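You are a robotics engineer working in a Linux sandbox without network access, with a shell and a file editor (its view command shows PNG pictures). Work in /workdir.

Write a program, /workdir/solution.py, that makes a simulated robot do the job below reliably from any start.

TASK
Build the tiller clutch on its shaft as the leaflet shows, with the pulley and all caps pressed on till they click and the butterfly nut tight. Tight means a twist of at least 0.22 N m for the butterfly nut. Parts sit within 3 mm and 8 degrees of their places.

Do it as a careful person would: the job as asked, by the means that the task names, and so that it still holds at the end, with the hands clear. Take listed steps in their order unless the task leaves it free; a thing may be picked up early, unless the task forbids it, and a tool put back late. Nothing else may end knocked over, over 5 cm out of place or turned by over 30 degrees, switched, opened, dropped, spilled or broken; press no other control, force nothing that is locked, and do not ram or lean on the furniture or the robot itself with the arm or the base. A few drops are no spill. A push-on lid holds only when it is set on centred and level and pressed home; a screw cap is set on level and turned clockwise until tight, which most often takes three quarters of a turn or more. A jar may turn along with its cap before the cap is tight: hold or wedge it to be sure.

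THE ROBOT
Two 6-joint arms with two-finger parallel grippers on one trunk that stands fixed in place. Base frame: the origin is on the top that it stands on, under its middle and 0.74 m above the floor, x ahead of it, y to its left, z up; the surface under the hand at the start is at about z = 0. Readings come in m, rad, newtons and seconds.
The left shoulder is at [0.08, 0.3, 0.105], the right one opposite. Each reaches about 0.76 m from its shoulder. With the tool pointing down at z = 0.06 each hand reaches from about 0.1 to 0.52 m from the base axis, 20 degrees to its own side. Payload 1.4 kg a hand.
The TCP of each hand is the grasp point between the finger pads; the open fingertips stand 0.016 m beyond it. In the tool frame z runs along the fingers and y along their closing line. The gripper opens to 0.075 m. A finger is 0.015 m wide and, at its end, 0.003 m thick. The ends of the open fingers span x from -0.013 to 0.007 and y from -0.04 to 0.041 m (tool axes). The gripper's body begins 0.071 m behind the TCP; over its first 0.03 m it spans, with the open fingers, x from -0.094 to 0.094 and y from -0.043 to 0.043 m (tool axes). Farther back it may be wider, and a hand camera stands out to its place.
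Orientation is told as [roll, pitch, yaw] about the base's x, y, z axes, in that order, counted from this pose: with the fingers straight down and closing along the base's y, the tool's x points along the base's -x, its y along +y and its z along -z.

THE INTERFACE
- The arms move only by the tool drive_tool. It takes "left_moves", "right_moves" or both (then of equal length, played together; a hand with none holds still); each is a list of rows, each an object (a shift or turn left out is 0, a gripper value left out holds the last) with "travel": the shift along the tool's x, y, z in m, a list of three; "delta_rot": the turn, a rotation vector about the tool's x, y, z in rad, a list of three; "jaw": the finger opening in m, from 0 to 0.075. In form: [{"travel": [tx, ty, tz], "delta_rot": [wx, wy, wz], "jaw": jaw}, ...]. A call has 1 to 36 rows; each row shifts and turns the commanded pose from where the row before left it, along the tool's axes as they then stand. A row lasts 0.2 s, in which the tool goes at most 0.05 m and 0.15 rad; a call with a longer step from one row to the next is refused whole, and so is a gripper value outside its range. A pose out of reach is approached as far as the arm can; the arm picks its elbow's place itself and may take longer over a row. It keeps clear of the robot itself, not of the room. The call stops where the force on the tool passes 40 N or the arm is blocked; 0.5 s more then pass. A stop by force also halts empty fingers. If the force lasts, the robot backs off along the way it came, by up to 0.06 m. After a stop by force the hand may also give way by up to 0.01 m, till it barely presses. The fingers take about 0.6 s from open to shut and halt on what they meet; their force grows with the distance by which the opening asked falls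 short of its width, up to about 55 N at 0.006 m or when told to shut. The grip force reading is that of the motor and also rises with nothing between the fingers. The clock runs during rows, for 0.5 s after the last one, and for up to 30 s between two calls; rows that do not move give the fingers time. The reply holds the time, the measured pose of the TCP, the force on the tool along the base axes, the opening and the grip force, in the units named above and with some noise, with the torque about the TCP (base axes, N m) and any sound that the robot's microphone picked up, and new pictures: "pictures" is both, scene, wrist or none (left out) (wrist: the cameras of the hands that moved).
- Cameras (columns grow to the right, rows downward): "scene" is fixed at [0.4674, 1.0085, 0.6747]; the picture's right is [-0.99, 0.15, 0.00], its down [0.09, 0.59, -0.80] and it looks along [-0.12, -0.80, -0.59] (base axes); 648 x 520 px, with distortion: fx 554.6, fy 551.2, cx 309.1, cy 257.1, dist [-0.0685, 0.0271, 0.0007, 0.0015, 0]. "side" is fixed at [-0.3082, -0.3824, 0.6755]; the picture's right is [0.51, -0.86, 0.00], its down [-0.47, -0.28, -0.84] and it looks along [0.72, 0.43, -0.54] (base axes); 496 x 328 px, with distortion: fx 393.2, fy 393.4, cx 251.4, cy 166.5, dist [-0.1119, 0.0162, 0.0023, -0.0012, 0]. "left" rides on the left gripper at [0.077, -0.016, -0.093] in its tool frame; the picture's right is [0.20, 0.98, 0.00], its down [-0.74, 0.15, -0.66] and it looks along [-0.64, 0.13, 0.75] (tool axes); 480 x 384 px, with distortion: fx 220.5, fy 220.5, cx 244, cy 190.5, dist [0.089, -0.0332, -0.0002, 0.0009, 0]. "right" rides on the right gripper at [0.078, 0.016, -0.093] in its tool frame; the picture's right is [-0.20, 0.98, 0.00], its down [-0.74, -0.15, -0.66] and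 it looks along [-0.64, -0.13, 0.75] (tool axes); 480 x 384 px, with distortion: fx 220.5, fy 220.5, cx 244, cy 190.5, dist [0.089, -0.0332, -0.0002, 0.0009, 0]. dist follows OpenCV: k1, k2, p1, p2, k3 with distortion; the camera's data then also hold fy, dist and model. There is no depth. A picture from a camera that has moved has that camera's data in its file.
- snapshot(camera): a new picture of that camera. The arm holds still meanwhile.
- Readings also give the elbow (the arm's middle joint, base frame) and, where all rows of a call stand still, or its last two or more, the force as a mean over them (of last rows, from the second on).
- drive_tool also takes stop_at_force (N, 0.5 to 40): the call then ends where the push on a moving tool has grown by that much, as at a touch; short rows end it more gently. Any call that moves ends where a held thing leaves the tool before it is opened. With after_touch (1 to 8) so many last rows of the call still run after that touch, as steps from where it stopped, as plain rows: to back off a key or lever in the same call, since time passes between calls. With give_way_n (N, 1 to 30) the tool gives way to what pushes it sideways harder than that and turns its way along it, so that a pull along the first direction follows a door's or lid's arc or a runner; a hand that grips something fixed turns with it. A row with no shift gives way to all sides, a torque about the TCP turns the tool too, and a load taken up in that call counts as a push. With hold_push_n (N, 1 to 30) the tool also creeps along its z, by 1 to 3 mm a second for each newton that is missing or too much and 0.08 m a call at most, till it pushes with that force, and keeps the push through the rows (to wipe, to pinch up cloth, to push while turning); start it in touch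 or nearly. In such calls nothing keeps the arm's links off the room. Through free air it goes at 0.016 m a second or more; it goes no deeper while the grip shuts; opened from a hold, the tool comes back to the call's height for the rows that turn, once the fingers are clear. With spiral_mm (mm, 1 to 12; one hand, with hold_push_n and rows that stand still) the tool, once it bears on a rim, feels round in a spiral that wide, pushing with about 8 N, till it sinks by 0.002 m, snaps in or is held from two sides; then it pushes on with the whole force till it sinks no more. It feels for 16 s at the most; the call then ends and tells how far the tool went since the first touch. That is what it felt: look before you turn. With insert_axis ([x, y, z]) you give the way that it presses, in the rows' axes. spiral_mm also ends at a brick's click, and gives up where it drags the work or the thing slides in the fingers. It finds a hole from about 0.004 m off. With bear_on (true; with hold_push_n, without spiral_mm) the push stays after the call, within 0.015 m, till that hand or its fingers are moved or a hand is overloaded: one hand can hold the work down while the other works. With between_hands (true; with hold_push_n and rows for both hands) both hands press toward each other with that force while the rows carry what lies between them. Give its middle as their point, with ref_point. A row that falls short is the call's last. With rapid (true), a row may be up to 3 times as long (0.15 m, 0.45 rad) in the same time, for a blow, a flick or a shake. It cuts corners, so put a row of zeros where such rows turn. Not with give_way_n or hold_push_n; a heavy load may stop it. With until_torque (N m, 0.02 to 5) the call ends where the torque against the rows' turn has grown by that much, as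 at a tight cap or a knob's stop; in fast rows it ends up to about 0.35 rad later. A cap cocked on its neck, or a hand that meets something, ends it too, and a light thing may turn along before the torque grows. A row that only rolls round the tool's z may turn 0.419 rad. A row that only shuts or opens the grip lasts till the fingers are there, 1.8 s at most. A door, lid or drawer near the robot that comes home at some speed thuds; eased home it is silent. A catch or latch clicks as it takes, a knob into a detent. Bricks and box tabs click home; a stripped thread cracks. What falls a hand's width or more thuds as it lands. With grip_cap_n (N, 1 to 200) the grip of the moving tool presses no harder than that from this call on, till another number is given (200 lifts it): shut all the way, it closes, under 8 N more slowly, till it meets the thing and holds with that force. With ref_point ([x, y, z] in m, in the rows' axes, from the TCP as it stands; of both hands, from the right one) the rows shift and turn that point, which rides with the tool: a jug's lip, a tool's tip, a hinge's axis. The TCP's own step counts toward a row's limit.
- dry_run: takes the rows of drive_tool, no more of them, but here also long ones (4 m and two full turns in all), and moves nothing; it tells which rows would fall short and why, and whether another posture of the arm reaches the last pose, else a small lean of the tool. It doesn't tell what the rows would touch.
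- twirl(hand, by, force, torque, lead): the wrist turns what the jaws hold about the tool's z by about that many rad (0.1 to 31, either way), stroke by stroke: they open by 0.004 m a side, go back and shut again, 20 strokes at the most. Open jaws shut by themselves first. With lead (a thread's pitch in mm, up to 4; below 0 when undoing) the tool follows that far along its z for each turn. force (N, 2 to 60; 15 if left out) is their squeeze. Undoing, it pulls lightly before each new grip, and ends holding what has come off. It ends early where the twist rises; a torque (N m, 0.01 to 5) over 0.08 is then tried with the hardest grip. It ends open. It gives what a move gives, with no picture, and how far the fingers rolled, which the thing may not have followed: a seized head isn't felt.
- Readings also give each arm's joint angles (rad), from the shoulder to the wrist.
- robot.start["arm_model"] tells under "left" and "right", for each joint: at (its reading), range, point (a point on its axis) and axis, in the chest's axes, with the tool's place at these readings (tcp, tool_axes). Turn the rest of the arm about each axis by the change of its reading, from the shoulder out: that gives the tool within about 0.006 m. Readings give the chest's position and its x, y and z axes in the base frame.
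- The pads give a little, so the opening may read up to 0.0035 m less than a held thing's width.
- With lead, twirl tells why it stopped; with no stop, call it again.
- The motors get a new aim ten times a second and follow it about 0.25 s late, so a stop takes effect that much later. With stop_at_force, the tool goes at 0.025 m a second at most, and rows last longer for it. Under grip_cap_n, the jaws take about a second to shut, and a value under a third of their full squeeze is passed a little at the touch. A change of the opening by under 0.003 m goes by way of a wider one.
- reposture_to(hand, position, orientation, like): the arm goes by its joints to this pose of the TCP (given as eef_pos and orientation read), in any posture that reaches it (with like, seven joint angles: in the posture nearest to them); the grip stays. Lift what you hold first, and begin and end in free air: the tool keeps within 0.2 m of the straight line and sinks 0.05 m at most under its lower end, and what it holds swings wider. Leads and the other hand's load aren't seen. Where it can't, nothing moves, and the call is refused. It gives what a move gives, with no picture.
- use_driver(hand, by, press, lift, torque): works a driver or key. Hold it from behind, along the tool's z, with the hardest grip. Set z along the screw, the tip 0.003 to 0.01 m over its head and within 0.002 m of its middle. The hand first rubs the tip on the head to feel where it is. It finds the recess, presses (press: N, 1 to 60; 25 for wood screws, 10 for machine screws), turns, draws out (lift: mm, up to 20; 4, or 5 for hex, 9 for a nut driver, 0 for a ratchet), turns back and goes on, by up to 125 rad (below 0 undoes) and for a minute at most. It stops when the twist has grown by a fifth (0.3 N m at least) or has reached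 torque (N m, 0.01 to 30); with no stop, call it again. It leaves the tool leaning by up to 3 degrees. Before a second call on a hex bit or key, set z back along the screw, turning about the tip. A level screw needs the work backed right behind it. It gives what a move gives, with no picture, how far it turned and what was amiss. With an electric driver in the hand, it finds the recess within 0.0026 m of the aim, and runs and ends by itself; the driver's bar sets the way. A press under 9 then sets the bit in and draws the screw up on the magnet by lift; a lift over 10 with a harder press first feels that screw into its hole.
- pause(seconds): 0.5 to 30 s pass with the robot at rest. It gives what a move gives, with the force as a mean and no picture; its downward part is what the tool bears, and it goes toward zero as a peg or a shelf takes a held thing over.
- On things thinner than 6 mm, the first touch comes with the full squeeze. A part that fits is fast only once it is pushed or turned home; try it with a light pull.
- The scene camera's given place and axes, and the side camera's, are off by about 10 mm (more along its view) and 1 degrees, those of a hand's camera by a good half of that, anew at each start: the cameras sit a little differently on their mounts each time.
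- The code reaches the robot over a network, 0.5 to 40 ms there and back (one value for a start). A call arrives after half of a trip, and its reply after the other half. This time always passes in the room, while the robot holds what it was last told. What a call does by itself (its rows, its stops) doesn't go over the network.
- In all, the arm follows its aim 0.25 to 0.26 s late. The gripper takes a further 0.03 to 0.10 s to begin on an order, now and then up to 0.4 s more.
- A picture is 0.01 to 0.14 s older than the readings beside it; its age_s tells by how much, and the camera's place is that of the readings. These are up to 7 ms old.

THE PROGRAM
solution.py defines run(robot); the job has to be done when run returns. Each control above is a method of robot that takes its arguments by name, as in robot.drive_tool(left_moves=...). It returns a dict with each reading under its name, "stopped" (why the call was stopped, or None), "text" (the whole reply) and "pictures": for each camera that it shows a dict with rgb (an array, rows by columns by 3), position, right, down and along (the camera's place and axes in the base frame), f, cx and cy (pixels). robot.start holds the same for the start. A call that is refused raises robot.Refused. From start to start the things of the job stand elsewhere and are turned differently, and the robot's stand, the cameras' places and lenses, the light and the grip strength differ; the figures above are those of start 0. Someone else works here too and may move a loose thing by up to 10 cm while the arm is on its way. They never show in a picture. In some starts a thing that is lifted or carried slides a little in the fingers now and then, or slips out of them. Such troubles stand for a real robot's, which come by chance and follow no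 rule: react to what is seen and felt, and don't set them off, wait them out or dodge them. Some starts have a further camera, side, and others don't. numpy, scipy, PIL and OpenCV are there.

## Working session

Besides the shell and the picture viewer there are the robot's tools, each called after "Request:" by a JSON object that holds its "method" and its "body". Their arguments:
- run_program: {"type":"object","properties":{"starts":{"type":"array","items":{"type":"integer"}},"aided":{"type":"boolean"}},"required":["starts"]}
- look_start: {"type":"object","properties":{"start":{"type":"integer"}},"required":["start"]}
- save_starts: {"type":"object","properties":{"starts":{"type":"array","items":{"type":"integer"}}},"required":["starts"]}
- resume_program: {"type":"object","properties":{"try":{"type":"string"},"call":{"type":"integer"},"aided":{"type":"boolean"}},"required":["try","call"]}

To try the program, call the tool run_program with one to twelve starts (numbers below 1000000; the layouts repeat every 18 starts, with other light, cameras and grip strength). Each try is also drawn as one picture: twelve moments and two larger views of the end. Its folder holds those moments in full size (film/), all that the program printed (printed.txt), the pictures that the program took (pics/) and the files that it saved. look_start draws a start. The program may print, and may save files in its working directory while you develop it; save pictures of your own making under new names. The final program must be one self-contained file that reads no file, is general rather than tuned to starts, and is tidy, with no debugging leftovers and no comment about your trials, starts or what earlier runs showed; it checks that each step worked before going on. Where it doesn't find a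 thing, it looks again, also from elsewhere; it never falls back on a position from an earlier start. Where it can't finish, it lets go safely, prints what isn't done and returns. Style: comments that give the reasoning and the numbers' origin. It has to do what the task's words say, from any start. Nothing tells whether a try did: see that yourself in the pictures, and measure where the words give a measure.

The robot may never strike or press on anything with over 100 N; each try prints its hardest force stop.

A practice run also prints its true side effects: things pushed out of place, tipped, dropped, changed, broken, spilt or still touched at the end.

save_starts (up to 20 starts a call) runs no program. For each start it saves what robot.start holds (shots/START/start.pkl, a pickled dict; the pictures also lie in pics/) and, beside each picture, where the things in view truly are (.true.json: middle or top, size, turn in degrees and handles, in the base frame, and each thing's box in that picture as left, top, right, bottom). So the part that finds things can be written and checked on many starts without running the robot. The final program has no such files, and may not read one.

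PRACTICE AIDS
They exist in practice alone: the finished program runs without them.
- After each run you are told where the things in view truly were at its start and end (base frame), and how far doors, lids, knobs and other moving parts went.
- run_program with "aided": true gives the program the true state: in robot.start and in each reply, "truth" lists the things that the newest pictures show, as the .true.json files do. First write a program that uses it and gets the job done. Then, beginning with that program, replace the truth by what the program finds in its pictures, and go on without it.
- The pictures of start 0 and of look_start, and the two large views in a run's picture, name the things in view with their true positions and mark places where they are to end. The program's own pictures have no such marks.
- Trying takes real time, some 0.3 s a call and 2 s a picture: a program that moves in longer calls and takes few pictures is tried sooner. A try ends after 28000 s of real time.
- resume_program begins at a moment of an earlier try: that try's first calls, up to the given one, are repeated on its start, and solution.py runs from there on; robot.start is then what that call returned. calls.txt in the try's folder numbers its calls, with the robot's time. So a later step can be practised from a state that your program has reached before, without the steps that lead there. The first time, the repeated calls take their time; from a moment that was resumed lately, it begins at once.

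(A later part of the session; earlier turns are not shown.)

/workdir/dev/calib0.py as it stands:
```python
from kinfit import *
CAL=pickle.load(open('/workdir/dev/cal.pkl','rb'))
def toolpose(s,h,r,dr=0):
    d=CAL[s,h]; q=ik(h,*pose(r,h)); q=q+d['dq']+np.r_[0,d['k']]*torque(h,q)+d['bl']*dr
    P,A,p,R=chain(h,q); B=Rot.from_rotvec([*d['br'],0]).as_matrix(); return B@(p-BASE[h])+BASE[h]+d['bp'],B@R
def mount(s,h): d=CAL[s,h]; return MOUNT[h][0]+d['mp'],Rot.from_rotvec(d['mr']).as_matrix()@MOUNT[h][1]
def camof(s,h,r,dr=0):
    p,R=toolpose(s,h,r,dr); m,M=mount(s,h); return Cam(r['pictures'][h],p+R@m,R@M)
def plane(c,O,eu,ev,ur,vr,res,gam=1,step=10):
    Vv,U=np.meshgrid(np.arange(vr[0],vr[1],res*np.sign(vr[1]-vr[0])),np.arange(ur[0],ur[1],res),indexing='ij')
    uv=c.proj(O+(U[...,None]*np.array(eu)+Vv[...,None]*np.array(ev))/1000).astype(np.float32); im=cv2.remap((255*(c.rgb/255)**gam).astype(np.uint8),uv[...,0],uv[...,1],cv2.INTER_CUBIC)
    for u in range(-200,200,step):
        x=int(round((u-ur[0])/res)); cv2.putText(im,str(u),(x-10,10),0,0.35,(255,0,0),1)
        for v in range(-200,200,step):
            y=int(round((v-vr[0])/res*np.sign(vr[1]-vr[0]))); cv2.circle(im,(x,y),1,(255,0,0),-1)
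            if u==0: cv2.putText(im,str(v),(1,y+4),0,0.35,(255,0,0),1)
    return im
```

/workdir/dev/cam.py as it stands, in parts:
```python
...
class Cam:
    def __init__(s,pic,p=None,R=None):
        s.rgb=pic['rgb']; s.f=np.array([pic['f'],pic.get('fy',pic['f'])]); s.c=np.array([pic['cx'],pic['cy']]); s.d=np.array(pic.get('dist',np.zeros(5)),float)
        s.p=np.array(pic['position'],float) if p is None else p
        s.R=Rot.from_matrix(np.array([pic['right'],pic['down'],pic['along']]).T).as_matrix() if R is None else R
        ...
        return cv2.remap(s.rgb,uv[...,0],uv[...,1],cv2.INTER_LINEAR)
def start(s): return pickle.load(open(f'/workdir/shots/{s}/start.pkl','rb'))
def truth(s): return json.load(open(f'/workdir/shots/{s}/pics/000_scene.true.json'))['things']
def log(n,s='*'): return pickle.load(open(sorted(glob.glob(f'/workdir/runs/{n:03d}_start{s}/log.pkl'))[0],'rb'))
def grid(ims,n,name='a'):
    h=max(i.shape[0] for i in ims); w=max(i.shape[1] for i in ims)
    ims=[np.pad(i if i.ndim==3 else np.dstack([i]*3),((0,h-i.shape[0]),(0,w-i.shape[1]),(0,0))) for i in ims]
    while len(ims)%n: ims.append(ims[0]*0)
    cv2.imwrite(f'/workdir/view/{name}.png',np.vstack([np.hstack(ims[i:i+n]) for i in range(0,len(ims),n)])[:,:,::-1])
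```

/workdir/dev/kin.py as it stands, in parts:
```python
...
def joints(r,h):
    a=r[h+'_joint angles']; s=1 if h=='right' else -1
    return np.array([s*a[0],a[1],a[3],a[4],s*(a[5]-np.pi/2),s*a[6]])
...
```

View /workdir/view/a.png

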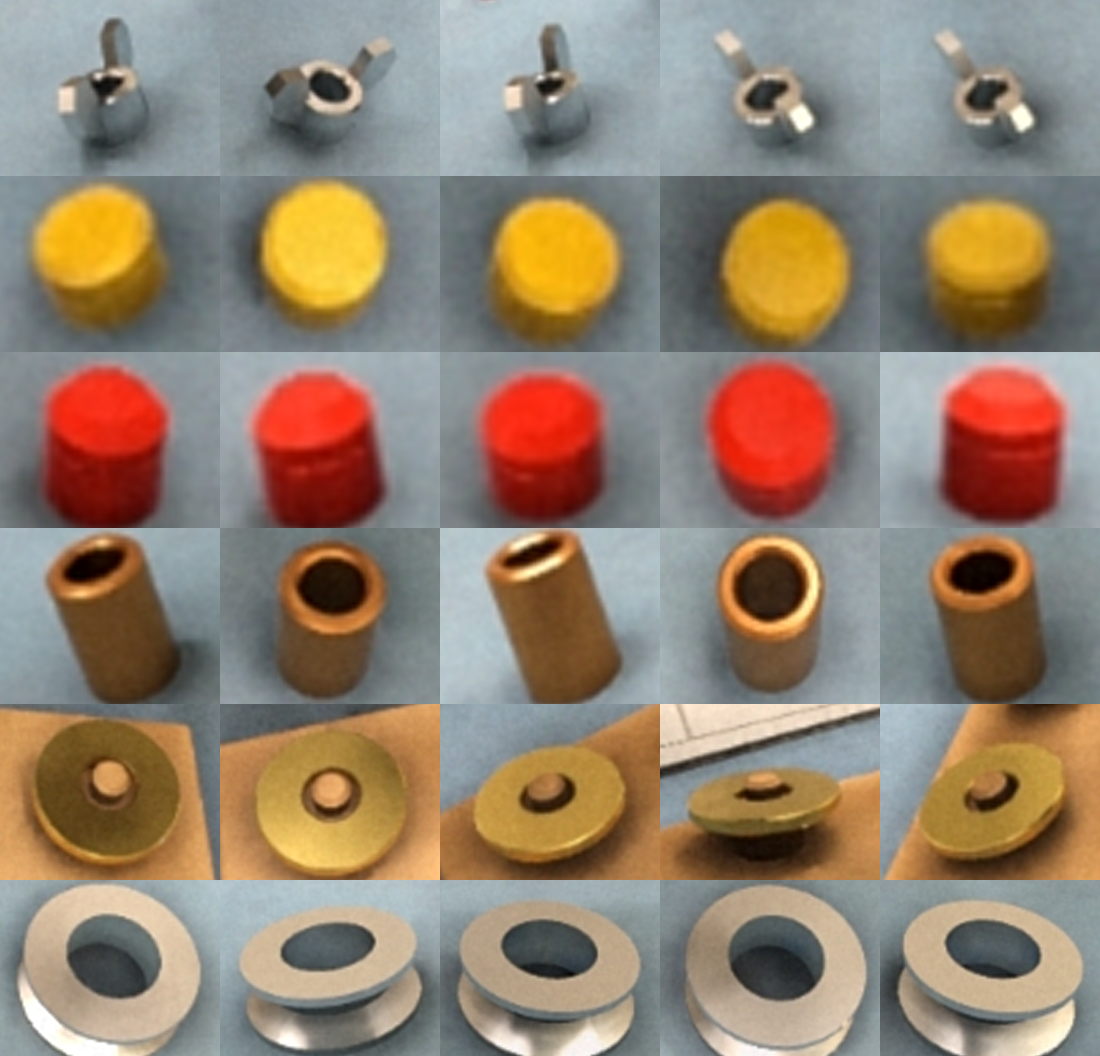

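```bash
mkdir -p /workdir/src; cd /workdir/src
cat > 10_frames.py <<'E'
# --------------------------------------------------------------------------------------------
# Frames. A pose is a 4 x 4 matrix; every helper also takes whole stacks of them.
# --------------------------------------------------------------------------------------------

MM = 0.001
DEG = np.pi / 180
X, Y, Z = 0, 1, 2


def shift(x=0.0, y=0.0, z=0.0):
    place = np.stack(np.broadcast_arrays(x, y, z), -1)
    pose = np.tile(np.eye(4), place.shape[:-1] + (1, 1))
    pose[..., :3, 3] = place
    return pose


def turn(axis, angle):
    i, j = (axis + 1) % 3, (axis + 2) % 3
    pose = np.tile(np.eye(4), np.shape(angle) + (1, 1))
    pose[..., i, i] = pose[..., j, j] = np.cos(angle)
    pose[..., j, i] = np.sin(angle)
    pose[..., i, j] = -pose[..., j, i]
    return pose


def inverse(pose):
    back = np.zeros_like(pose)
    back[..., :3, :3] = np.swapaxes(pose[..., :3, :3], -1, -2)
    back[..., :3, 3:] = -back[..., :3, :3] @ pose[..., :3, 3:]
    back[..., 3, 3] = 1
    return back


def motion(six):
    """The pose for six numbers: a shift and a rotation vector."""
    six = np.array(six, float)
    pose = shift(six[..., 0], six[..., 1], six[..., 2])
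    spin = Rotation.from_rotvec(six[..., 3:].reshape(-1, 3))
    pose[..., :3, :3] = spin.as_matrix().reshape(six.shape[:-1] + (3, 3))
    return pose


def between(first, second):
    """The shift and rotation vector that lead from one pose to another, in the first one's axes."""
    pose = inverse(first) @ second
    spin = Rotation.from_matrix(pose[..., :3, :3].reshape(-1, 3, 3)).as_rotvec()
    return np.concatenate([pose[..., :3, 3], spin.reshape(pose.shape[:-2] + (3,))], -1)


def carry(pose, points):
    """Points given in a pose's frame, told in the frame that the pose is given in."""
    return np.asarray(points) @ np.swapaxes(pose[..., :3, :3], -1, -2) + pose[..., None, :3, 3]


def flat(x, y, yaw=0.0, z=0.0):
    return shift(x, y, z) @ turn(Z, yaw)


def yaw_of(pose):
    return np.arctan2(pose[..., 1, 0], pose[..., 0, 0])


def lean_of(pose):
    return np.arccos(np.clip(pose[..., 2, 2], -1, 1))


def length(vectors):
    return np.sqrt(np.square(vectors).sum(-1))


def unit(vectors):
    return vectors / np.maximum(length(vectors), 1e-12)[..., None]


def apart(first, second):
    """The distance between two poses as seen from above."""
    return length(first[..., :2, 3] - second[..., :2, 3])


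def combinations(*choices):
    """Every way to take one value from each list, as one array for each list."""
    return [values.ravel() for values in np.meshgrid(*choices, indexing="ij")]


def spread(shifts, turns, frame=np.eye(4)):
    """The covariance of a pose that is unsure by so much along and about the axes of frame."""
    step = 1e-5
    moves = between(np.eye(4), frame @ motion(step * np.eye(6)) @ inverse(frame)) / step
    sigma = np.r_[np.broadcast_to(shifts, 3), np.broadcast_to(turns, 3)]
    return (moves.T * sigma**2) @ moves


# --------------------------------------------------------------------------------------------
# The arm as its motors tell it. Lengths and ranges are those of robot.start["arm_model"].
# --------------------------------------------------------------------------------------------

SHOULDER = 0.02
UPPER_ARM = 0.264
FOREARM = (-0.06, 0.245)
WRIST = 0.074
WRIST_TO_TOOL = shift(0.044, 0, 0.1664)
LOWEST = np.array([-2.58, -1.536, 0.035, -1.536, -1.536, -2.06])
HIGHEST = np.array([2.58, 2.06, 3.05, 1.536, 1.536, 2.06])
DOWNWARD = turn(Y, np.pi)


def links(q):
    """The frames of upper arm, forearm, wrist, hand and tool, in the frame of the arm's foot."""
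    upper = turn(Z, q[..., 0]) @ shift(SHOULDER) @ turn(Y, q[..., 1])
    fore = upper @ shift(z=UPPER_ARM) @ turn(Y, q[..., 2])
    wrist = fore @ shift(FOREARM[0], 0, FOREARM[1]) @ turn(Y, q[..., 3])
    hand = wrist @ shift(z=WRIST) @ turn(X, q[..., 4])
    return upper, fore, wrist, hand, hand @ turn(Z, q[..., 5]) @ WRIST_TO_TOOL


def posture(tool):
    """The elbow-up joint angles for a tool pose in the foot's frame; NaN where it is too far."""
    x, y, z = np.moveaxis((tool @ inverse(WRIST_TO_TOOL))[..., :3, 3], -1, 0)
    swing = np.arctan2(y, x)
    rest = turn(Z, -swing) @ tool
    pitch = np.arctan2(rest[..., 0, 2], rest[..., 2, 2]) % (2 * np.pi)
    out = np.hypot(x, y) - SHOULDER - WRIST * np.sin(pitch)
    up = z - WRIST * np.cos(pitch)
    fore = np.hypot(*FOREARM)
    cosine = (out**2 + up**2 - UPPER_ARM**2 - fore**2) / (2 * UPPER_ARM * fore)
    bend = np.arccos(np.where(abs(cosine) <= 1, cosine, np.nan))
    shoulder = np.arctan2(out, up) - np.arctan2(fore * np.sin(bend), UPPER_ARM + fore * cosine)
    elbow = bend - np.arctan2(*FOREARM)
    side = np.arcsin(np.clip(-rest[..., 1, 2], -1, 1))
    roll = np.arctan2(rest[..., 1, 0], rest[..., 1, 1])
    return np.stack([swing, shoulder, elbow, pitch - shoulder - elbow, side, roll], -1)


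def leeway(q):
    """How far the nearest joint is from the end of its range (rad); below zero if beyond."""
    return np.nan_to_num(np.minimum(q - LOWEST, HIGHEST - q).min(-1), nan=-1.0)


def weight_on_joints(q):
    """The torque of the arm's own weight at each joint, from rough link masses in kg."""
    frames = links(q)
    shoulder, elbow, wrist, hand = (frame[..., :3, 3] for frame in frames[:4])
    axes = [frames[0][..., :3, Y]] * 3 + [frames[3][..., :3, X]]
    masses = (
        (1.5, (shoulder + elbow) / 2, 1),
        (1.0, (elbow + wrist) / 2, 2),
        (0.85, hand - 0.02 * axes[3], 3),
        (0.7, hand + 0.06 * frames[3][..., :3, Z], 4),
    )
    torque = np.zeros(q.shape)
    for mass, centre, bearers in masses:
        for joint in range(bearers):
            lever, axis = centre - frames[joint][..., :3, 3], axes[joint]
            torque[..., joint + 1] += 9.81 * mass * (lever[..., X] * axis[..., Y] - lever[..., Y] * axis[..., X])
    return torque


def hand_at(heading, pitch=0.0, side=0.0):
    """Fingers down with the camera behind the heading, then tipped ahead and to the side."""
    return turn(Z, heading) @ turn(X, side) @ turn(Y, -pitch) @ DOWNWARD
E
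cat > 20_shapes.py <<'E'
# --------------------------------------------------------------------------------------------
# Shapes. A shape is a function that tells which edges are seen from an eye, all in mm in the
# thing's own frame. An edge is a row: a point, the direction of the edge (the thing lies to
# its left as seen from the eye) and the kind of contrast to expect across it.
# --------------------------------------------------------------------------------------------

ANY, WARMER, BRIGHTER, DARKER = range(4)


def circle(radius, x=0.0, y=0.0):
    return arc(radius, 0, 360, 36, x, y)[:-1]


def arc(radius, first, last, pieces, x=0.0, y=0.0):
    angle = np.linspace(first, last, pieces + 1) * DEG
    return np.c_[x + radius * np.cos(angle), y + radius * np.sin(angle)]


def rectangle(half_x, half_y, x=0.0):
    return np.array([[1, 1], [-1, 1], [-1, -1], [1, -1]]) * [half_x, half_y] + [x, 0.0]


def strokes(starts, ends, kind, gap=1.5):
    """Edge points spread evenly over some straight lines, about gap apart."""
    starts, ends = np.reshape(starts, (-1, 3)), np.reshape(ends, (-1, 3))
    marks = np.r_[0, np.cumsum(length(ends - starts))]
    count = int(np.ceil(marks[-1] / gap))
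    along = (np.arange(count) + 0.5) * marks[-1] / max(count, 1)
    line = np.searchsorted(marks, along) - 1
    way = unit(ends - starts)[line]
    return np.c_[starts[line] + way * (along - marks[line])[:, None], way, np.full(count, kind)]


def loop(outline, z, kind, gap=1.5):
    """All of a level, counter-clockwise outline."""
    corners = np.c_[outline, np.full(len(outline), z)]
    return strokes(corners, np.roll(corners, -1, 0), kind, gap)


def facing(eye, edges):
    """Which points of a loop lie on walls that are turned toward the eye."""
    toward = eye - edges[:, :3]
    return toward[:, X] * edges[:, 4] - toward[:, Y] * edges[:, 3] > 0


def from_side(eye, edges):
    """A level loop as it runs for an eye that may be under it."""
    edges[eye[Z] < edges[:, Z], 3:6] *= -1
    return edges


def prism(eye, outline, low, high, kind, top=None, chamfer=0.0, gap=1.5):
    """The silhouette of an upright prism whose upper edge may be chamfered to the outline top."""
    foot, head = loop(outline, low, kind, gap), loop(outline, high - chamfer, kind, gap)
    foot = foot[facing(eye, foot) == (eye[Z] > low)]
    head = head[facing(eye, head) != (eye[Z] > high)]
    # Where the chamfer is turned away from the eye, its upper edge is the one that shows.
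    slope = np.c_[head[:, 4], -head[:, 3], np.ones(len(head))]
    hidden = ((eye - head[:, :3]) * slope).sum(1) < 0
    head[hidden, :3] += chamfer * slope[hidden] * [-1, -1, 1]
    corners = np.c_[outline, np.full(len(outline), low)]
    front = facing(eye, np.c_[corners, np.roll(corners, -1, 0) - corners])
    rising, falling = corners[~front & np.roll(front, 1)], corners[front & ~np.roll(front, 1)]
    up = [0, 0, high - chamfer - low]
    flanks = strokes(np.r_[rising, falling + up], np.r_[rising + up, falling], kind, gap)
    return np.r_[from_side(eye, foot), from_side(eye, head), flanks]


def bore(eye, outline, low, high, kind=DARKER, gap=1.2):
    """The mouth of a hole, at the end that the eye sees."""
    return from_side(eye, loop(outline, high if eye[Z] > high else low, kind, gap))


def unhidden(eye, edges, posts):
    """The edges that are not behind any upright cylinder (x, y, radius, low, high)."""
    posts, points = np.array(posts, float), edges[:, None, :3]
    ray = eye - points + 1e-9
    ends = np.clip([(posts[:, 3] + 0.3 - points[..., Z]) / ray[..., Z], (posts[:, 4] - 0.3 - points[..., Z]) / ray[..., Z]], 0, 1)
    to_axis = posts[:, :2] - points[..., :2]
    nearest = (to_axis * ray[..., :2]).sum(-1) / np.square(ray[..., :2]).sum(-1)
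    nearest = np.clip(nearest, ends.min(0), ends.max(0))
    inside = length(to_axis - nearest[..., None] * ray[..., :2]) < posts[:, 2] - 0.3
    return edges[~(inside & (ends[0] != ends[1])).any(1)]
E
cat > 30_views.py <<'E'
# --------------------------------------------------------------------------------------------
# Pictures: fitting shapes to them.
# --------------------------------------------------------------------------------------------

# From RGB to brightness, blue against red, and green against purple.
OPPONENT = np.float32([[0.3, 0.5, 0.2], [-0.7, 0.0, 0.7], [-0.35, 0.7, -0.35]])

Fit = namedtuple("Fit", "pose spread information score count")


def sample(image, pixels, method=cv2.INTER_LINEAR):
    pixels = np.float32(pixels)
    return cv2.remap(image, pixels[..., 0], pixels[..., 1], method, borderMode=cv2.BORDER_REPLICATE)


def contrast(change, kind):
    """How strongly a change of colour, going outward over an edge, is of the kind expected."""
    size = length(change)
    choices = [size, np.where(change[..., 1] > 0, size, 0), -change[..., 0], change[..., 0]]
    return np.choose(kind.astype(int), choices)


class View:
    """A picture with its lens, the camera's pose in the room, and where the hand doesn't hide it."""

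    def __init__(self, picture, pose=None):
        self.rgb = np.asarray(picture["rgb"], np.uint8)
        self.focal = np.array([picture["f"], picture.get("fy", picture["f"])])
        self.centre = np.array([picture["cx"], picture["cy"]])
        self.bend = np.array(picture.get("dist", np.zeros(5)), float)
        if pose is None:
            pose = shift(*picture["position"])
            axes = np.transpose([picture["right"], picture["down"], picture["along"]])
            pose[:3, :3] = Rotation.from_matrix(axes).as_matrix()
        self.pose = pose
        self.colours = cv2.GaussianBlur(np.float32(self.rgb), (0, 0), 0.6) @ OPPONENT.T
        self.clear = np.zeros(self.rgb.shape[:2], np.uint8)
        self.clear[3:-3, 3:-3] = 1

    def pixels(self, pose, points):
        """Where points that are given in the frame pose show in the picture."""
        local = carry(inverse(self.pose) @ pose, points)
        depth = np.maximum(local[..., Z], 1e-4)
        x, y = local[..., X] / depth, local[..., Y] / depth
        # The lens polynomial only holds inside the picture (r2 < 2), so it is frozen beyond.
        r2 = np.minimum(x * x + y * y, 2.5)
        k1, k2, p1, p2, k3 = self.bend
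        gain = 1 + r2 * (k1 + r2 * (k2 + r2 * k3)) + 2 * (p1 * y + p2 * x) * (r2 < 2.5)
        return np.stack([x * gain + p2 * r2, y * gain + p1 * r2], -1) * self.focal + self.centre

    def on_level(self, pixels, z):
        """The points of the room at height z that show at these pixels; NaN above the horizon."""
        lens = np.r_[np.c_[np.diag(self.focal), self.centre], [[0, 0, 1]]]
        rays = cv2.undistortPoints(np.reshape(pixels, (-1, 1, 2)).astype(float), lens, self.bend)[:, 0]
        rays = np.c_[rays, np.ones(len(rays))] @ self.pose[:3, :3].T
        fall = np.where(rays[:, Z] < -0.05, rays[:, Z], np.nan)
        return self.pose[:3, 3] + rays * ((z - self.pose[Z, 3]) / fall)[:, None]

    def shows(self, pixels):
        seen = sample(self.clear, np.reshape(pixels, (-1, pixels.shape[-2], 2)), cv2.INTER_NEAREST)
        return seen.reshape(pixels.shape[:-1]) > 0

    def edges(self, shape, pose):
        """A shape's edges as seen from here, in metres."""
        return shape((inverse(pose) @ self.pose)[:3, 3] / MM) * [MM, MM, MM, 1, 1, 1, 1]

    def trace(self, pose, edges):
        """The pixels of edges and the outward normals there."""
        at = self.pixels(pose, edges[:, :3])
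        way = unit(self.pixels(pose, edges[:, :3] + 1e-4 * edges[:, 3:6]) - at)
        return at, way[..., ::-1] * [-1, 1]

    def scan(self, shape, poses, blur=1.2):
        """A rough score for each of many poses that differ too little to show other edges."""
        edges = self.edges(shape, poses[len(poses) // 2])
        at, normal = self.trace(poses, edges[:: len(edges) // 100 + 1])
        soft = cv2.GaussianBlur(self.colours, (0, 0), blur)
        change = sample(soft, at + blur * normal) - sample(soft, at - blur * normal)
        strength = contrast(change, edges[:: len(edges) // 100 + 1, 6])
        seen = self.shows(at)
        return (seen * strength / (abs(strength) + 15)).sum(1) / np.maximum(seen.sum(1), 0.6 * seen.shape[1])

    def match(self, at, normal, kind, reach):
        """For each edge point: how many pixels outward the picture's edge lies, and its weight."""
        steps = np.arange(-reach - 1, reach + 1.01, 0.5)
        across = at[:, None] + steps[:, None] * normal[:, None]
        beside = 0.7 * normal[:, None, ::-1] * [1, -1]
        profile = sum(sample(self.colours, across + side * beside, cv2.INTER_CUBIC) for side in (-1, 1)) / 2
        strength = contrast(profile[:, 2:] - profile[:, :-2], kind[:, None])
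        before, here, after = strength[:, :-2], strength[:, 1:-1], strength[:, 2:]
        nearness = np.exp(-((steps[2:-2] / reach) ** 2))
        merit = np.where((here >= before) & (here > after) & (here > 3), np.minimum(here, 40), 0) * nearness
        best = np.arange(len(at)), merit.argmax(1)
        before, here, after = before[best], here[best], after[best]
        offset = steps[2:-2][best[1]] + 0.25 * (before - after) / np.minimum(before - 2 * here + after, -1e-6)
        found = merit[best] > 0
        return np.where(found, offset, 0), np.where(found, here**2 / (here**2 + 64), 0)

    def fit(self, shape, guess, doubt, reaches=(5, 3, 2, 2), first=None):
        """Fits a shape's pose to the picture, given a guess with the covariance doubt.

        The score is the share of the shape's visible edges that the picture bears out.
        """
        prior = np.linalg.inv(doubt + 1e-12 * np.eye(6))
        pose = guess if first is None else first
        for reach in reaches:
            edges = self.edges(shape, pose)
            at, normal = self.trace(pose, edges)
            seen = self.shows(at) if len(at) else np.zeros(0, bool)
            if seen.sum() < 8:
                return Fit(guess, doubt, np.zeros((6, 6)), 0.0, 0)
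            edges, at, normal = edges[seen], at[seen], normal[seen]
            offset, weight = self.match(at, normal, edges[:, 6], reach)
            moved = self.pixels(pose @ shift(*(1e-6 * np.eye(3))), edges[:, :3])
            gain = ((moved - at) * normal).sum(-1).T / 1e-6
            gain = np.c_[gain, np.cross(edges[:, :3], gain)]
            pull, step = prior @ between(guess, pose), np.zeros(6)
            for tolerance in reach * np.array([1, 0.5, 0.3, 0.25]):
                trust = weight / (1 + ((offset - gain @ step) / tolerance) ** 2)
                information = (gain.T * trust) @ gain / EDGE_NOISE**2
                step = np.linalg.solve(information + prior, gain.T @ (trust * offset) / EDGE_NOISE**2 - pull)
            pose = pose @ motion(step)
        score = np.mean(weight * np.exp(-(((offset - gain @ step) / 0.9) ** 2)))
        return Fit(pose, np.linalg.inv(information + prior), information, score, len(at))


# Edges are found to 0.25 px, but neighbours err alike, so each one counts for less.
EDGE_NOISE = 0.7
E
cat > 00_head.py <<'E'
"""Builds the tiller clutch on its shaft."""

from collections import namedtuple
from functools import partial

import cv2
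import numpy as np
from scipy.spatial.transform import Rotation
E
cat > /workdir/dev/build.py <<'E'
import glob,sys
def build(out='/workdir/dev/prog.py'):
    s='\n\n\n'.join(open(f).read().strip('\n') for f in sorted(glob.glob('/workdir/src/*.py')))+'\n'
    open(out,'w').write(s); return s
if __name__=='__main__': build(*sys.argv[1:])
E
cat > /workdir/dev/dv.py <<'E'
import sys; sys.path.insert(0,'/workdir/dev')
import build; build.build()
from prog import *
import prog, pickle, json, glob, time
np.set_printoptions(precision=2,suppress=True,linewidth=190)
K6=np.r_[[1000]*3,[1/DEG]*3]
def start(s): return pickle.load(open(f'/workdir/shots/{s}/start.pkl','rb'))
def truth(s):
    T={}
    for f in glob.glob(f'/workdir/shots/{s}/pics/*.true.json'):
        for t in json.load(open(f))['things']: T[t['name'],tuple(t['centre'])]=t
    return list(T.values())
def log(n,s='*'): return pickle.load(open(sorted(glob.glob(f'/workdir/runs/{n:03d}_start{s}/log.pkl'))[0],'rb'))
def grid(ims,n,name='a'):
    h=max(i.shape[0] for i in ims); w=max(i.shape[1] for i in ims)
    ims=[np.pad(i if i.ndim==3 else np.dstack([i]*3),((0,h-i.shape[0]),(0,w-i.shape[1]),(0,0))) for i in ims]
    while len(ims)%n: ims.append(ims[0]*0)
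    cv2.imwrite(f'/workdir/view/{name}.png',np.vstack([np.hstack(ims[i:i+n]) for i in range(0,len(ims),n)])[:,:,::-1])
def crop(v,items,size=240,pad=1.25,text='',flip=True,box=None):
    U=[v.pixels(p,v.edges(s,p)[:,:3]) for s,p in items]
    u=np.clip(U[0],0,v.rgb.shape[1::-1]) if box is None else box; c=(u.min(0)+u.max(0))/2; k=max(12,np.ptp(u,axis=0).max())*pad/size*(-1 if flip else 1)
    im=cv2.warpAffine(v.rgb,np.array([[k,0,c[0]-k*size/2],[0,k,c[1]-k*size/2]]),(size,size),flags=cv2.INTER_CUBIC|cv2.WARP_INVERSE_MAP)
    for uv,col in zip(U,[(0,255,0),(255,0,255),(0,255,255),(255,255,255)]):
        if len(uv):
          for a in (uv[v.shows(uv)]-c)/k+size/2: cv2.circle(im,tuple(np.round(a*8).astype(int).tolist()),4,col,-1,cv2.LINE_AA,3)
    cv2.putText(im,text,(2,12),0,.4,(0,0,0),3); cv2.putText(im,text,(2,12),0,.4,(255,255,255),1)
    return im
E
cd /workdir/dev; cat > v1.py <<'E'
from calib0 import *
L=log(8,29); out=[]; last={}
for r in L:
    for h in ('left','right'):
        q=joints(r,h); dr=np.tanh((q-last.get(h,q))/0.02); last[h]=q
        if r['tag'] not in ('start','hand','') and h in r['pictures']:
            c=camof(29,h,r,dr); T=np.eye(4); T[:3,:3]=c.R; T[:3,3]=c.p; out.append((r['tag'],r['pictures'][h],T,r['truth']))
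pickle.dump(out,open('p8.pkl','wb'))
E
python3 v1.py
cat > dims.py <<'E'
from dv import *
P8=pickle.load(open('p8.pkl','rb'))
def cap(eye,r,h,c): return prism(eye,circle(r),0,h,WARMER,chamfer=c,gap=1)
def ringp(eye,r,h,c,b,kind=WARMER): return np.r_[prism(eye,circle(r),0,h,kind,chamfer=c),bore(eye,circle(b),0,h)]
def pulley(eye,r,h,b,t): return unhidden(eye,np.r_[loop(circle(r),h,WARMER),prism(eye,circle(r),0,t,ANY,gap=4),bore(eye,circle(b),0,h)],[(0,0,r,h-t,h),(0,0,19,t,h)])
def drum(eye,r,h,c,hr,hh,hc,b): return unhidden(eye,np.r_[prism(eye,circle(r),0,h,DARKER,chamfer=c,gap=2),loop(circle(hr),hh-hc,BRIGHTER),bore(eye,circle(b),0,hh-hc)],[(0,0,hr,h,hh-hc)])
def shoe(eye,ri,ro,rl,a,l0,l1,h,pr,pa,b0,b1):
    o=np.r_[arc(ro,-a,l0,3),arc(rl,l0,l1,12),arc(ro,l1,a,1),arc(ri,a,-a,10)]
    return np.r_[prism(eye,o,0,h,ANY),bore(eye,circle(b0,pr*np.cos(pa*DEG),-pr*np.sin(pa*DEG)),0,h,gap=.8),bore(eye,circle(b1,pr*np.cos(pa*DEG),pr*np.sin(pa*DEG)),0,h,gap=.8)]
M={'pin cap':(cap,dict(r=7,h=10,c=1)),'thread':(cap,dict(r=7.5,h=14,c=2)),'sleeve':(ringp,dict(r=10,h=28,c=.8,b=7)),'thrust':(partial(ringp,kind=ANY),dict(r=17,h=3,c=.3,b=6.7)),
 'pulley':(pulley,dict(r=28,h=18,b=15,t=2.5)),'drum':(drum,dict(r=48.5,h=28,c=1,hr=14.5,hh=50,hc=1,b=11)),'shoe':(shoe,dict(ri=22.5,ro=41.5,rl=44,a=50,l0=-31,l1=48,h=13,pr=33,pa=35,b0=3.7,b1=2.8))}
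ims=[]
for tag,(f,D) in M.items():
    V=[]
    for t,pic,T,tr in P8:
        if t==tag:
            v=View(pic,T); x=min([x for x in tr if tag in x['name']],key=lambda x:length(v.pixels(np.eye(4),[x['centre']])[0]-[240,140]))
            g=flat(*x['centre'][:2],x['yaw']*DEG,x['centre'][2]-x['size'][2]/2 if tag=='thrust' else 0)@shift(-.0307*(tag=='shoe')); V.append((v,g))
    D0=dict(D); dbt=spread([.002,.002,.0005],[.002,.002,.02])
    for it in range(8):
        A=np.eye(len(D)); b=np.array([D0[k]-D[k] for k in D]); F=[]
        for v,g in V:
            sh=partial(f,**D); ft=v.fit(sh,g,dbt); F.append(ft); E=v.edges(sh,ft.pose); at,n=v.trace(ft.pose,E); off,w=v.match(at,n,E[:,6],2); w=w/(1+(off/.7)**2)
            J=[]
            for k in D:
                E2=v.edges(partial(f,**{**D,k:D[k]+1e-5}),ft.pose)
                J.append(((v.pixels(ft.pose,E2[:,:3])-at)*n).sum(1)/1e-5 if len(E2)==len(E) else off*0)
            J=np.array(J).T; Jp=np.array([((v.pixels(ft.pose@motion(1e-6*e),E[:,:3])-at)*n).sum(1)/1e-6 for e in np.eye(6)]).T
            B=(J.T*w)@Jp; A+=(J.T*w)@J-B@np.linalg.inv((Jp.T*w)@Jp+np.linalg.inv(dbt)*.5)@B.T; b=b+J.T@(w*off)
        for k,d in zip(D,np.linalg.solve(A,b)): D[k]+=.8*d
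    print(tag,{k:round(float(x),2) for k,x in D.items()},np.array([ft.score for ft in F]),*[between(g,ft.pose)[:3]*1000 for (v,g),ft in zip(V,F)])
    ims+=[crop(v,[(partial(f,**D),ft.pose)],300) for (v,g),ft in list(zip(V,F))[1:3]]
grid(ims,5)
E
python3 dims.py
```

```text
pin cap {'r': 6.89, 'h': 9.63, 'c': 1.37} [0.89 0.82 0.85 0.73 0.88] [ 0.04 -2.13 -0.02] [-0.22 -1.33  0.09] [ 0.57 -0.6   0.09] [ 1.9  -0.31  0.06] [-0.29  0.27 -0.11]
thread {'r': 7.37, 'h': 13.79, 'c': 2.81} [0.93 0.95 0.94 0.92 0.96] [-0.39  0.71 -0.15] [-0.74  1.71 -0.03] [-0.02  0.52 -0.19] [-0.16  0.49  0.19] [-2.28 -0.43  0.17]
sleeve {'r': 9.78, 'h': 26.47, 'c': 0.11, 'b': 6.36} [0.86 0.74 0.82 0.57 0.84] [-0.5  -0.95 -0.11] [-0.21  0.19 -0.45] [-1.2  -0.8  -0.08] [ 0.22  0.57 -0.52] [-0.77  0.64 -0.35]
thrust {'r': 16.63, 'h': 2.92, 'c': -0.01, 'b': 6.39} [0.56 0.6  0.81 0.77 0.7 ] [-1.8  -0.65  0.05] [-0.96 -1.08  0.05] [-1.58 -1.22 -0.11] [-1.52 -1.03 -0.44] [-1.42 -0.77 -0.31]
pulley {'r': 28.07, 'h': 17.74, 'b': 15.16, 't': 2.45} [0.83 0.87 0.86 0.84 0.9 ] [-0.78  0.05  0.16] [-0.79 -0.35 -0.15] [-0.99  0.25  0.22] [-0.56 -0.54 -0.07] [-1.23  0.4   0.22]
drum {'r': 48.5, 'h': 26.84, 'c': 2.65, 'hr': 15.16, 'hh': 49.85, 'hc': 1.15, 'b': 10.18} [0.78 0.76 0.76 0.61 0.66] [-0.42 -1.94 -0.12] [-0.43 -0.37 -0.75] [ 0.84 -1.27 -0.31] [ 0.26  0.33 -0.5 ] [ 0.4  -0.04 -1.02]
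shoe {'ri': 23.1, 'ro': 41.23, 'rl': 43.81, 'a': 51.62, 'l0': -30.21, 'l1': 48.01, 'h': 13.18, 'pr': 33.02, 'pa': 35.14, 'b0': 3.61, 'b1': 2.79} [0.68 0.68 0.71 0.64 0.72] [-0.86 -0.23 -0.39] [-0.31 -0.92 -0.03] [-0.1  -0.79  0.4 ] [-0.22 -0.5  -0.  ] [-1.   -1.51  0.1 ]
```

View /workdir/view/a.png

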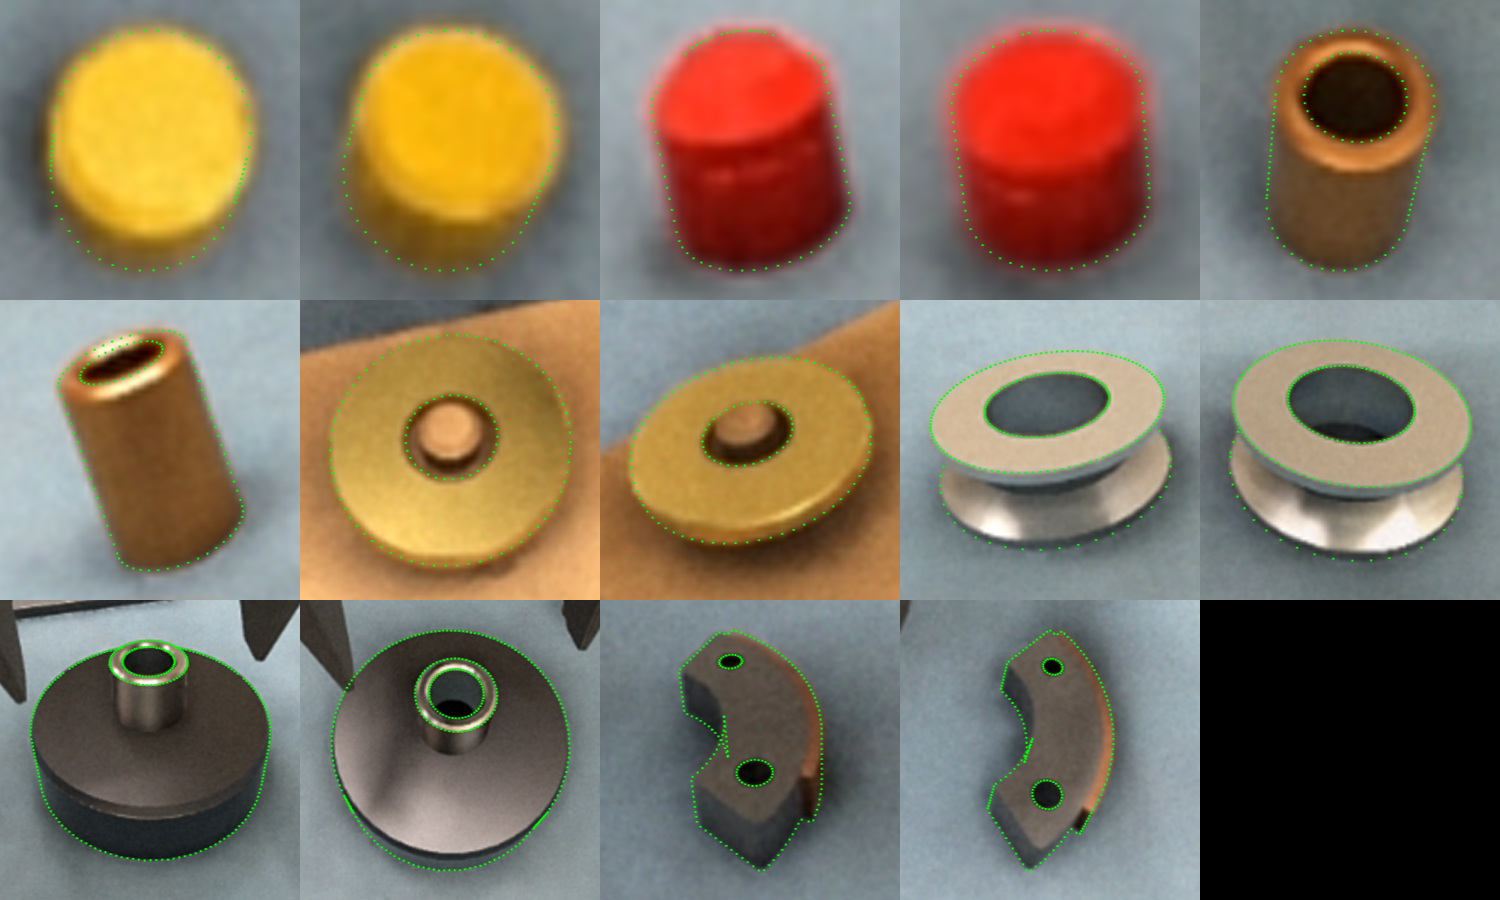

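```bash
cd /workdir/dev; cat > v1.py <<'E'
from calib0 import *
L=[r for r in log(9,29) if r['tag']=='hand']; ims=[]; out=[]
for i,r in enumerate(L):
    c=camof(29,'left',r); p,R=toolpose(29,'right',r); print(i,(c.p-p)@R*1000,r['right_opening'])
    T=np.eye(4); T[:3,:3]=c.R; T[:3,3]=c.p; U=np.eye(4); U[:3,:3]=R; U[:3,3]=p; out.append((r,T,U))
pickle.dump(out,open('p9.pkl','wb'))
for i,ax in ((2,0),(6,1),(8,1)):
    r=L[i]; c=camof(29,'left',r); p,R=toolpose(29,'right',r); e=(c.p-p)@R; ax=0 if abs(e[1])>abs(e[0]) else 1
    ims.append(plane(c,p-(R[:,0]*.044 if ax else 0),R[:,ax],R[:,2],(-140,140),(-290,30),0.55,0.55,20))
grid(ims,3)
E
python3 v1.py
```

```text
0 [212.05 -13.27 -37.36] 0.075
1 [210.24 -10.43 -45.05] 0.0196
2 [146.19 155.33 -45.76] 0.075
3 [147.17 154.3  -41.98] 0.0199
4 [ -3.88 229.26 -42.08] 0.075
5 [ -4.26 228.5  -42.09] 0.0204
6 [-161.59  178.98  -45.57] 0.075
7 [-164.08  177.29  -43.97] 0.0201
8 [-249.07   21.3   -44.17] 0.075
9 [-248.83   18.38  -44.  ] 0.0199
```

View /workdir/view/a.png

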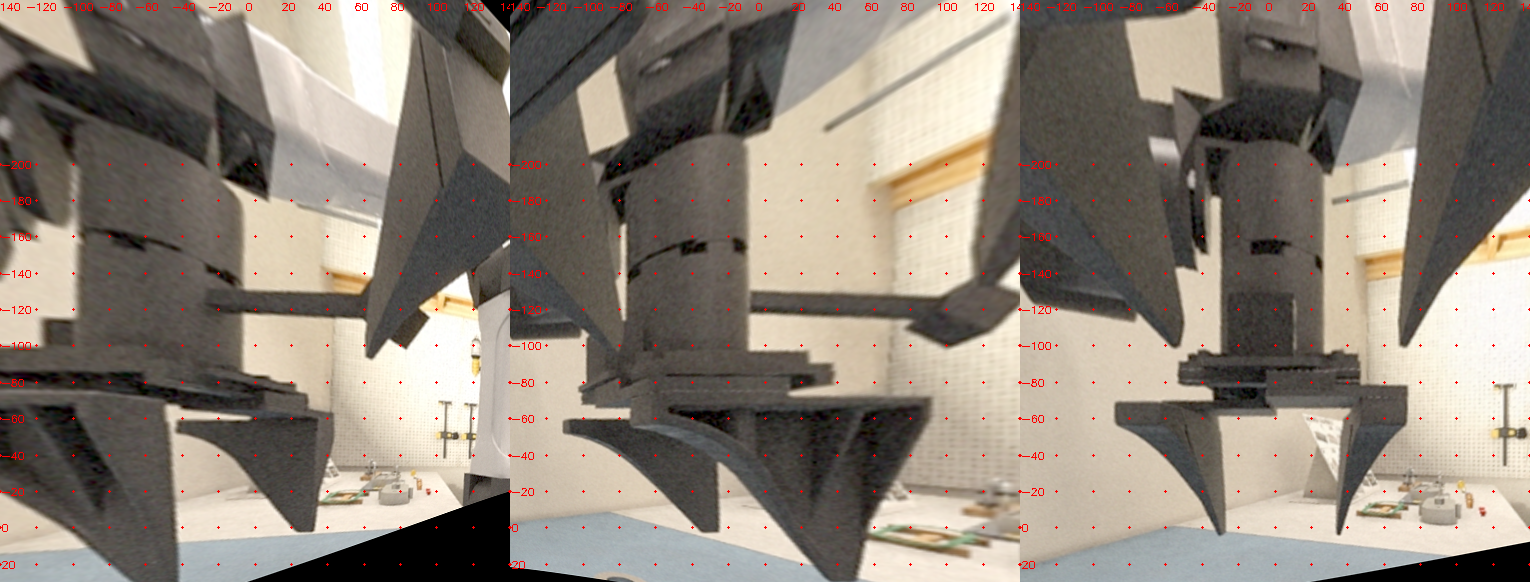

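```bash
cd /workdir/dev; sed -i 's/for i,ax in ((2,0),(6,1),(8,1)):/for i,ax in ((5,0),(1,1),(9,1)):/; s/; print(i,(c.p-p)@R\*1000,r\[.right_opening.\])//' v1.py; python3 v1.py
```

```text
(no output)
```

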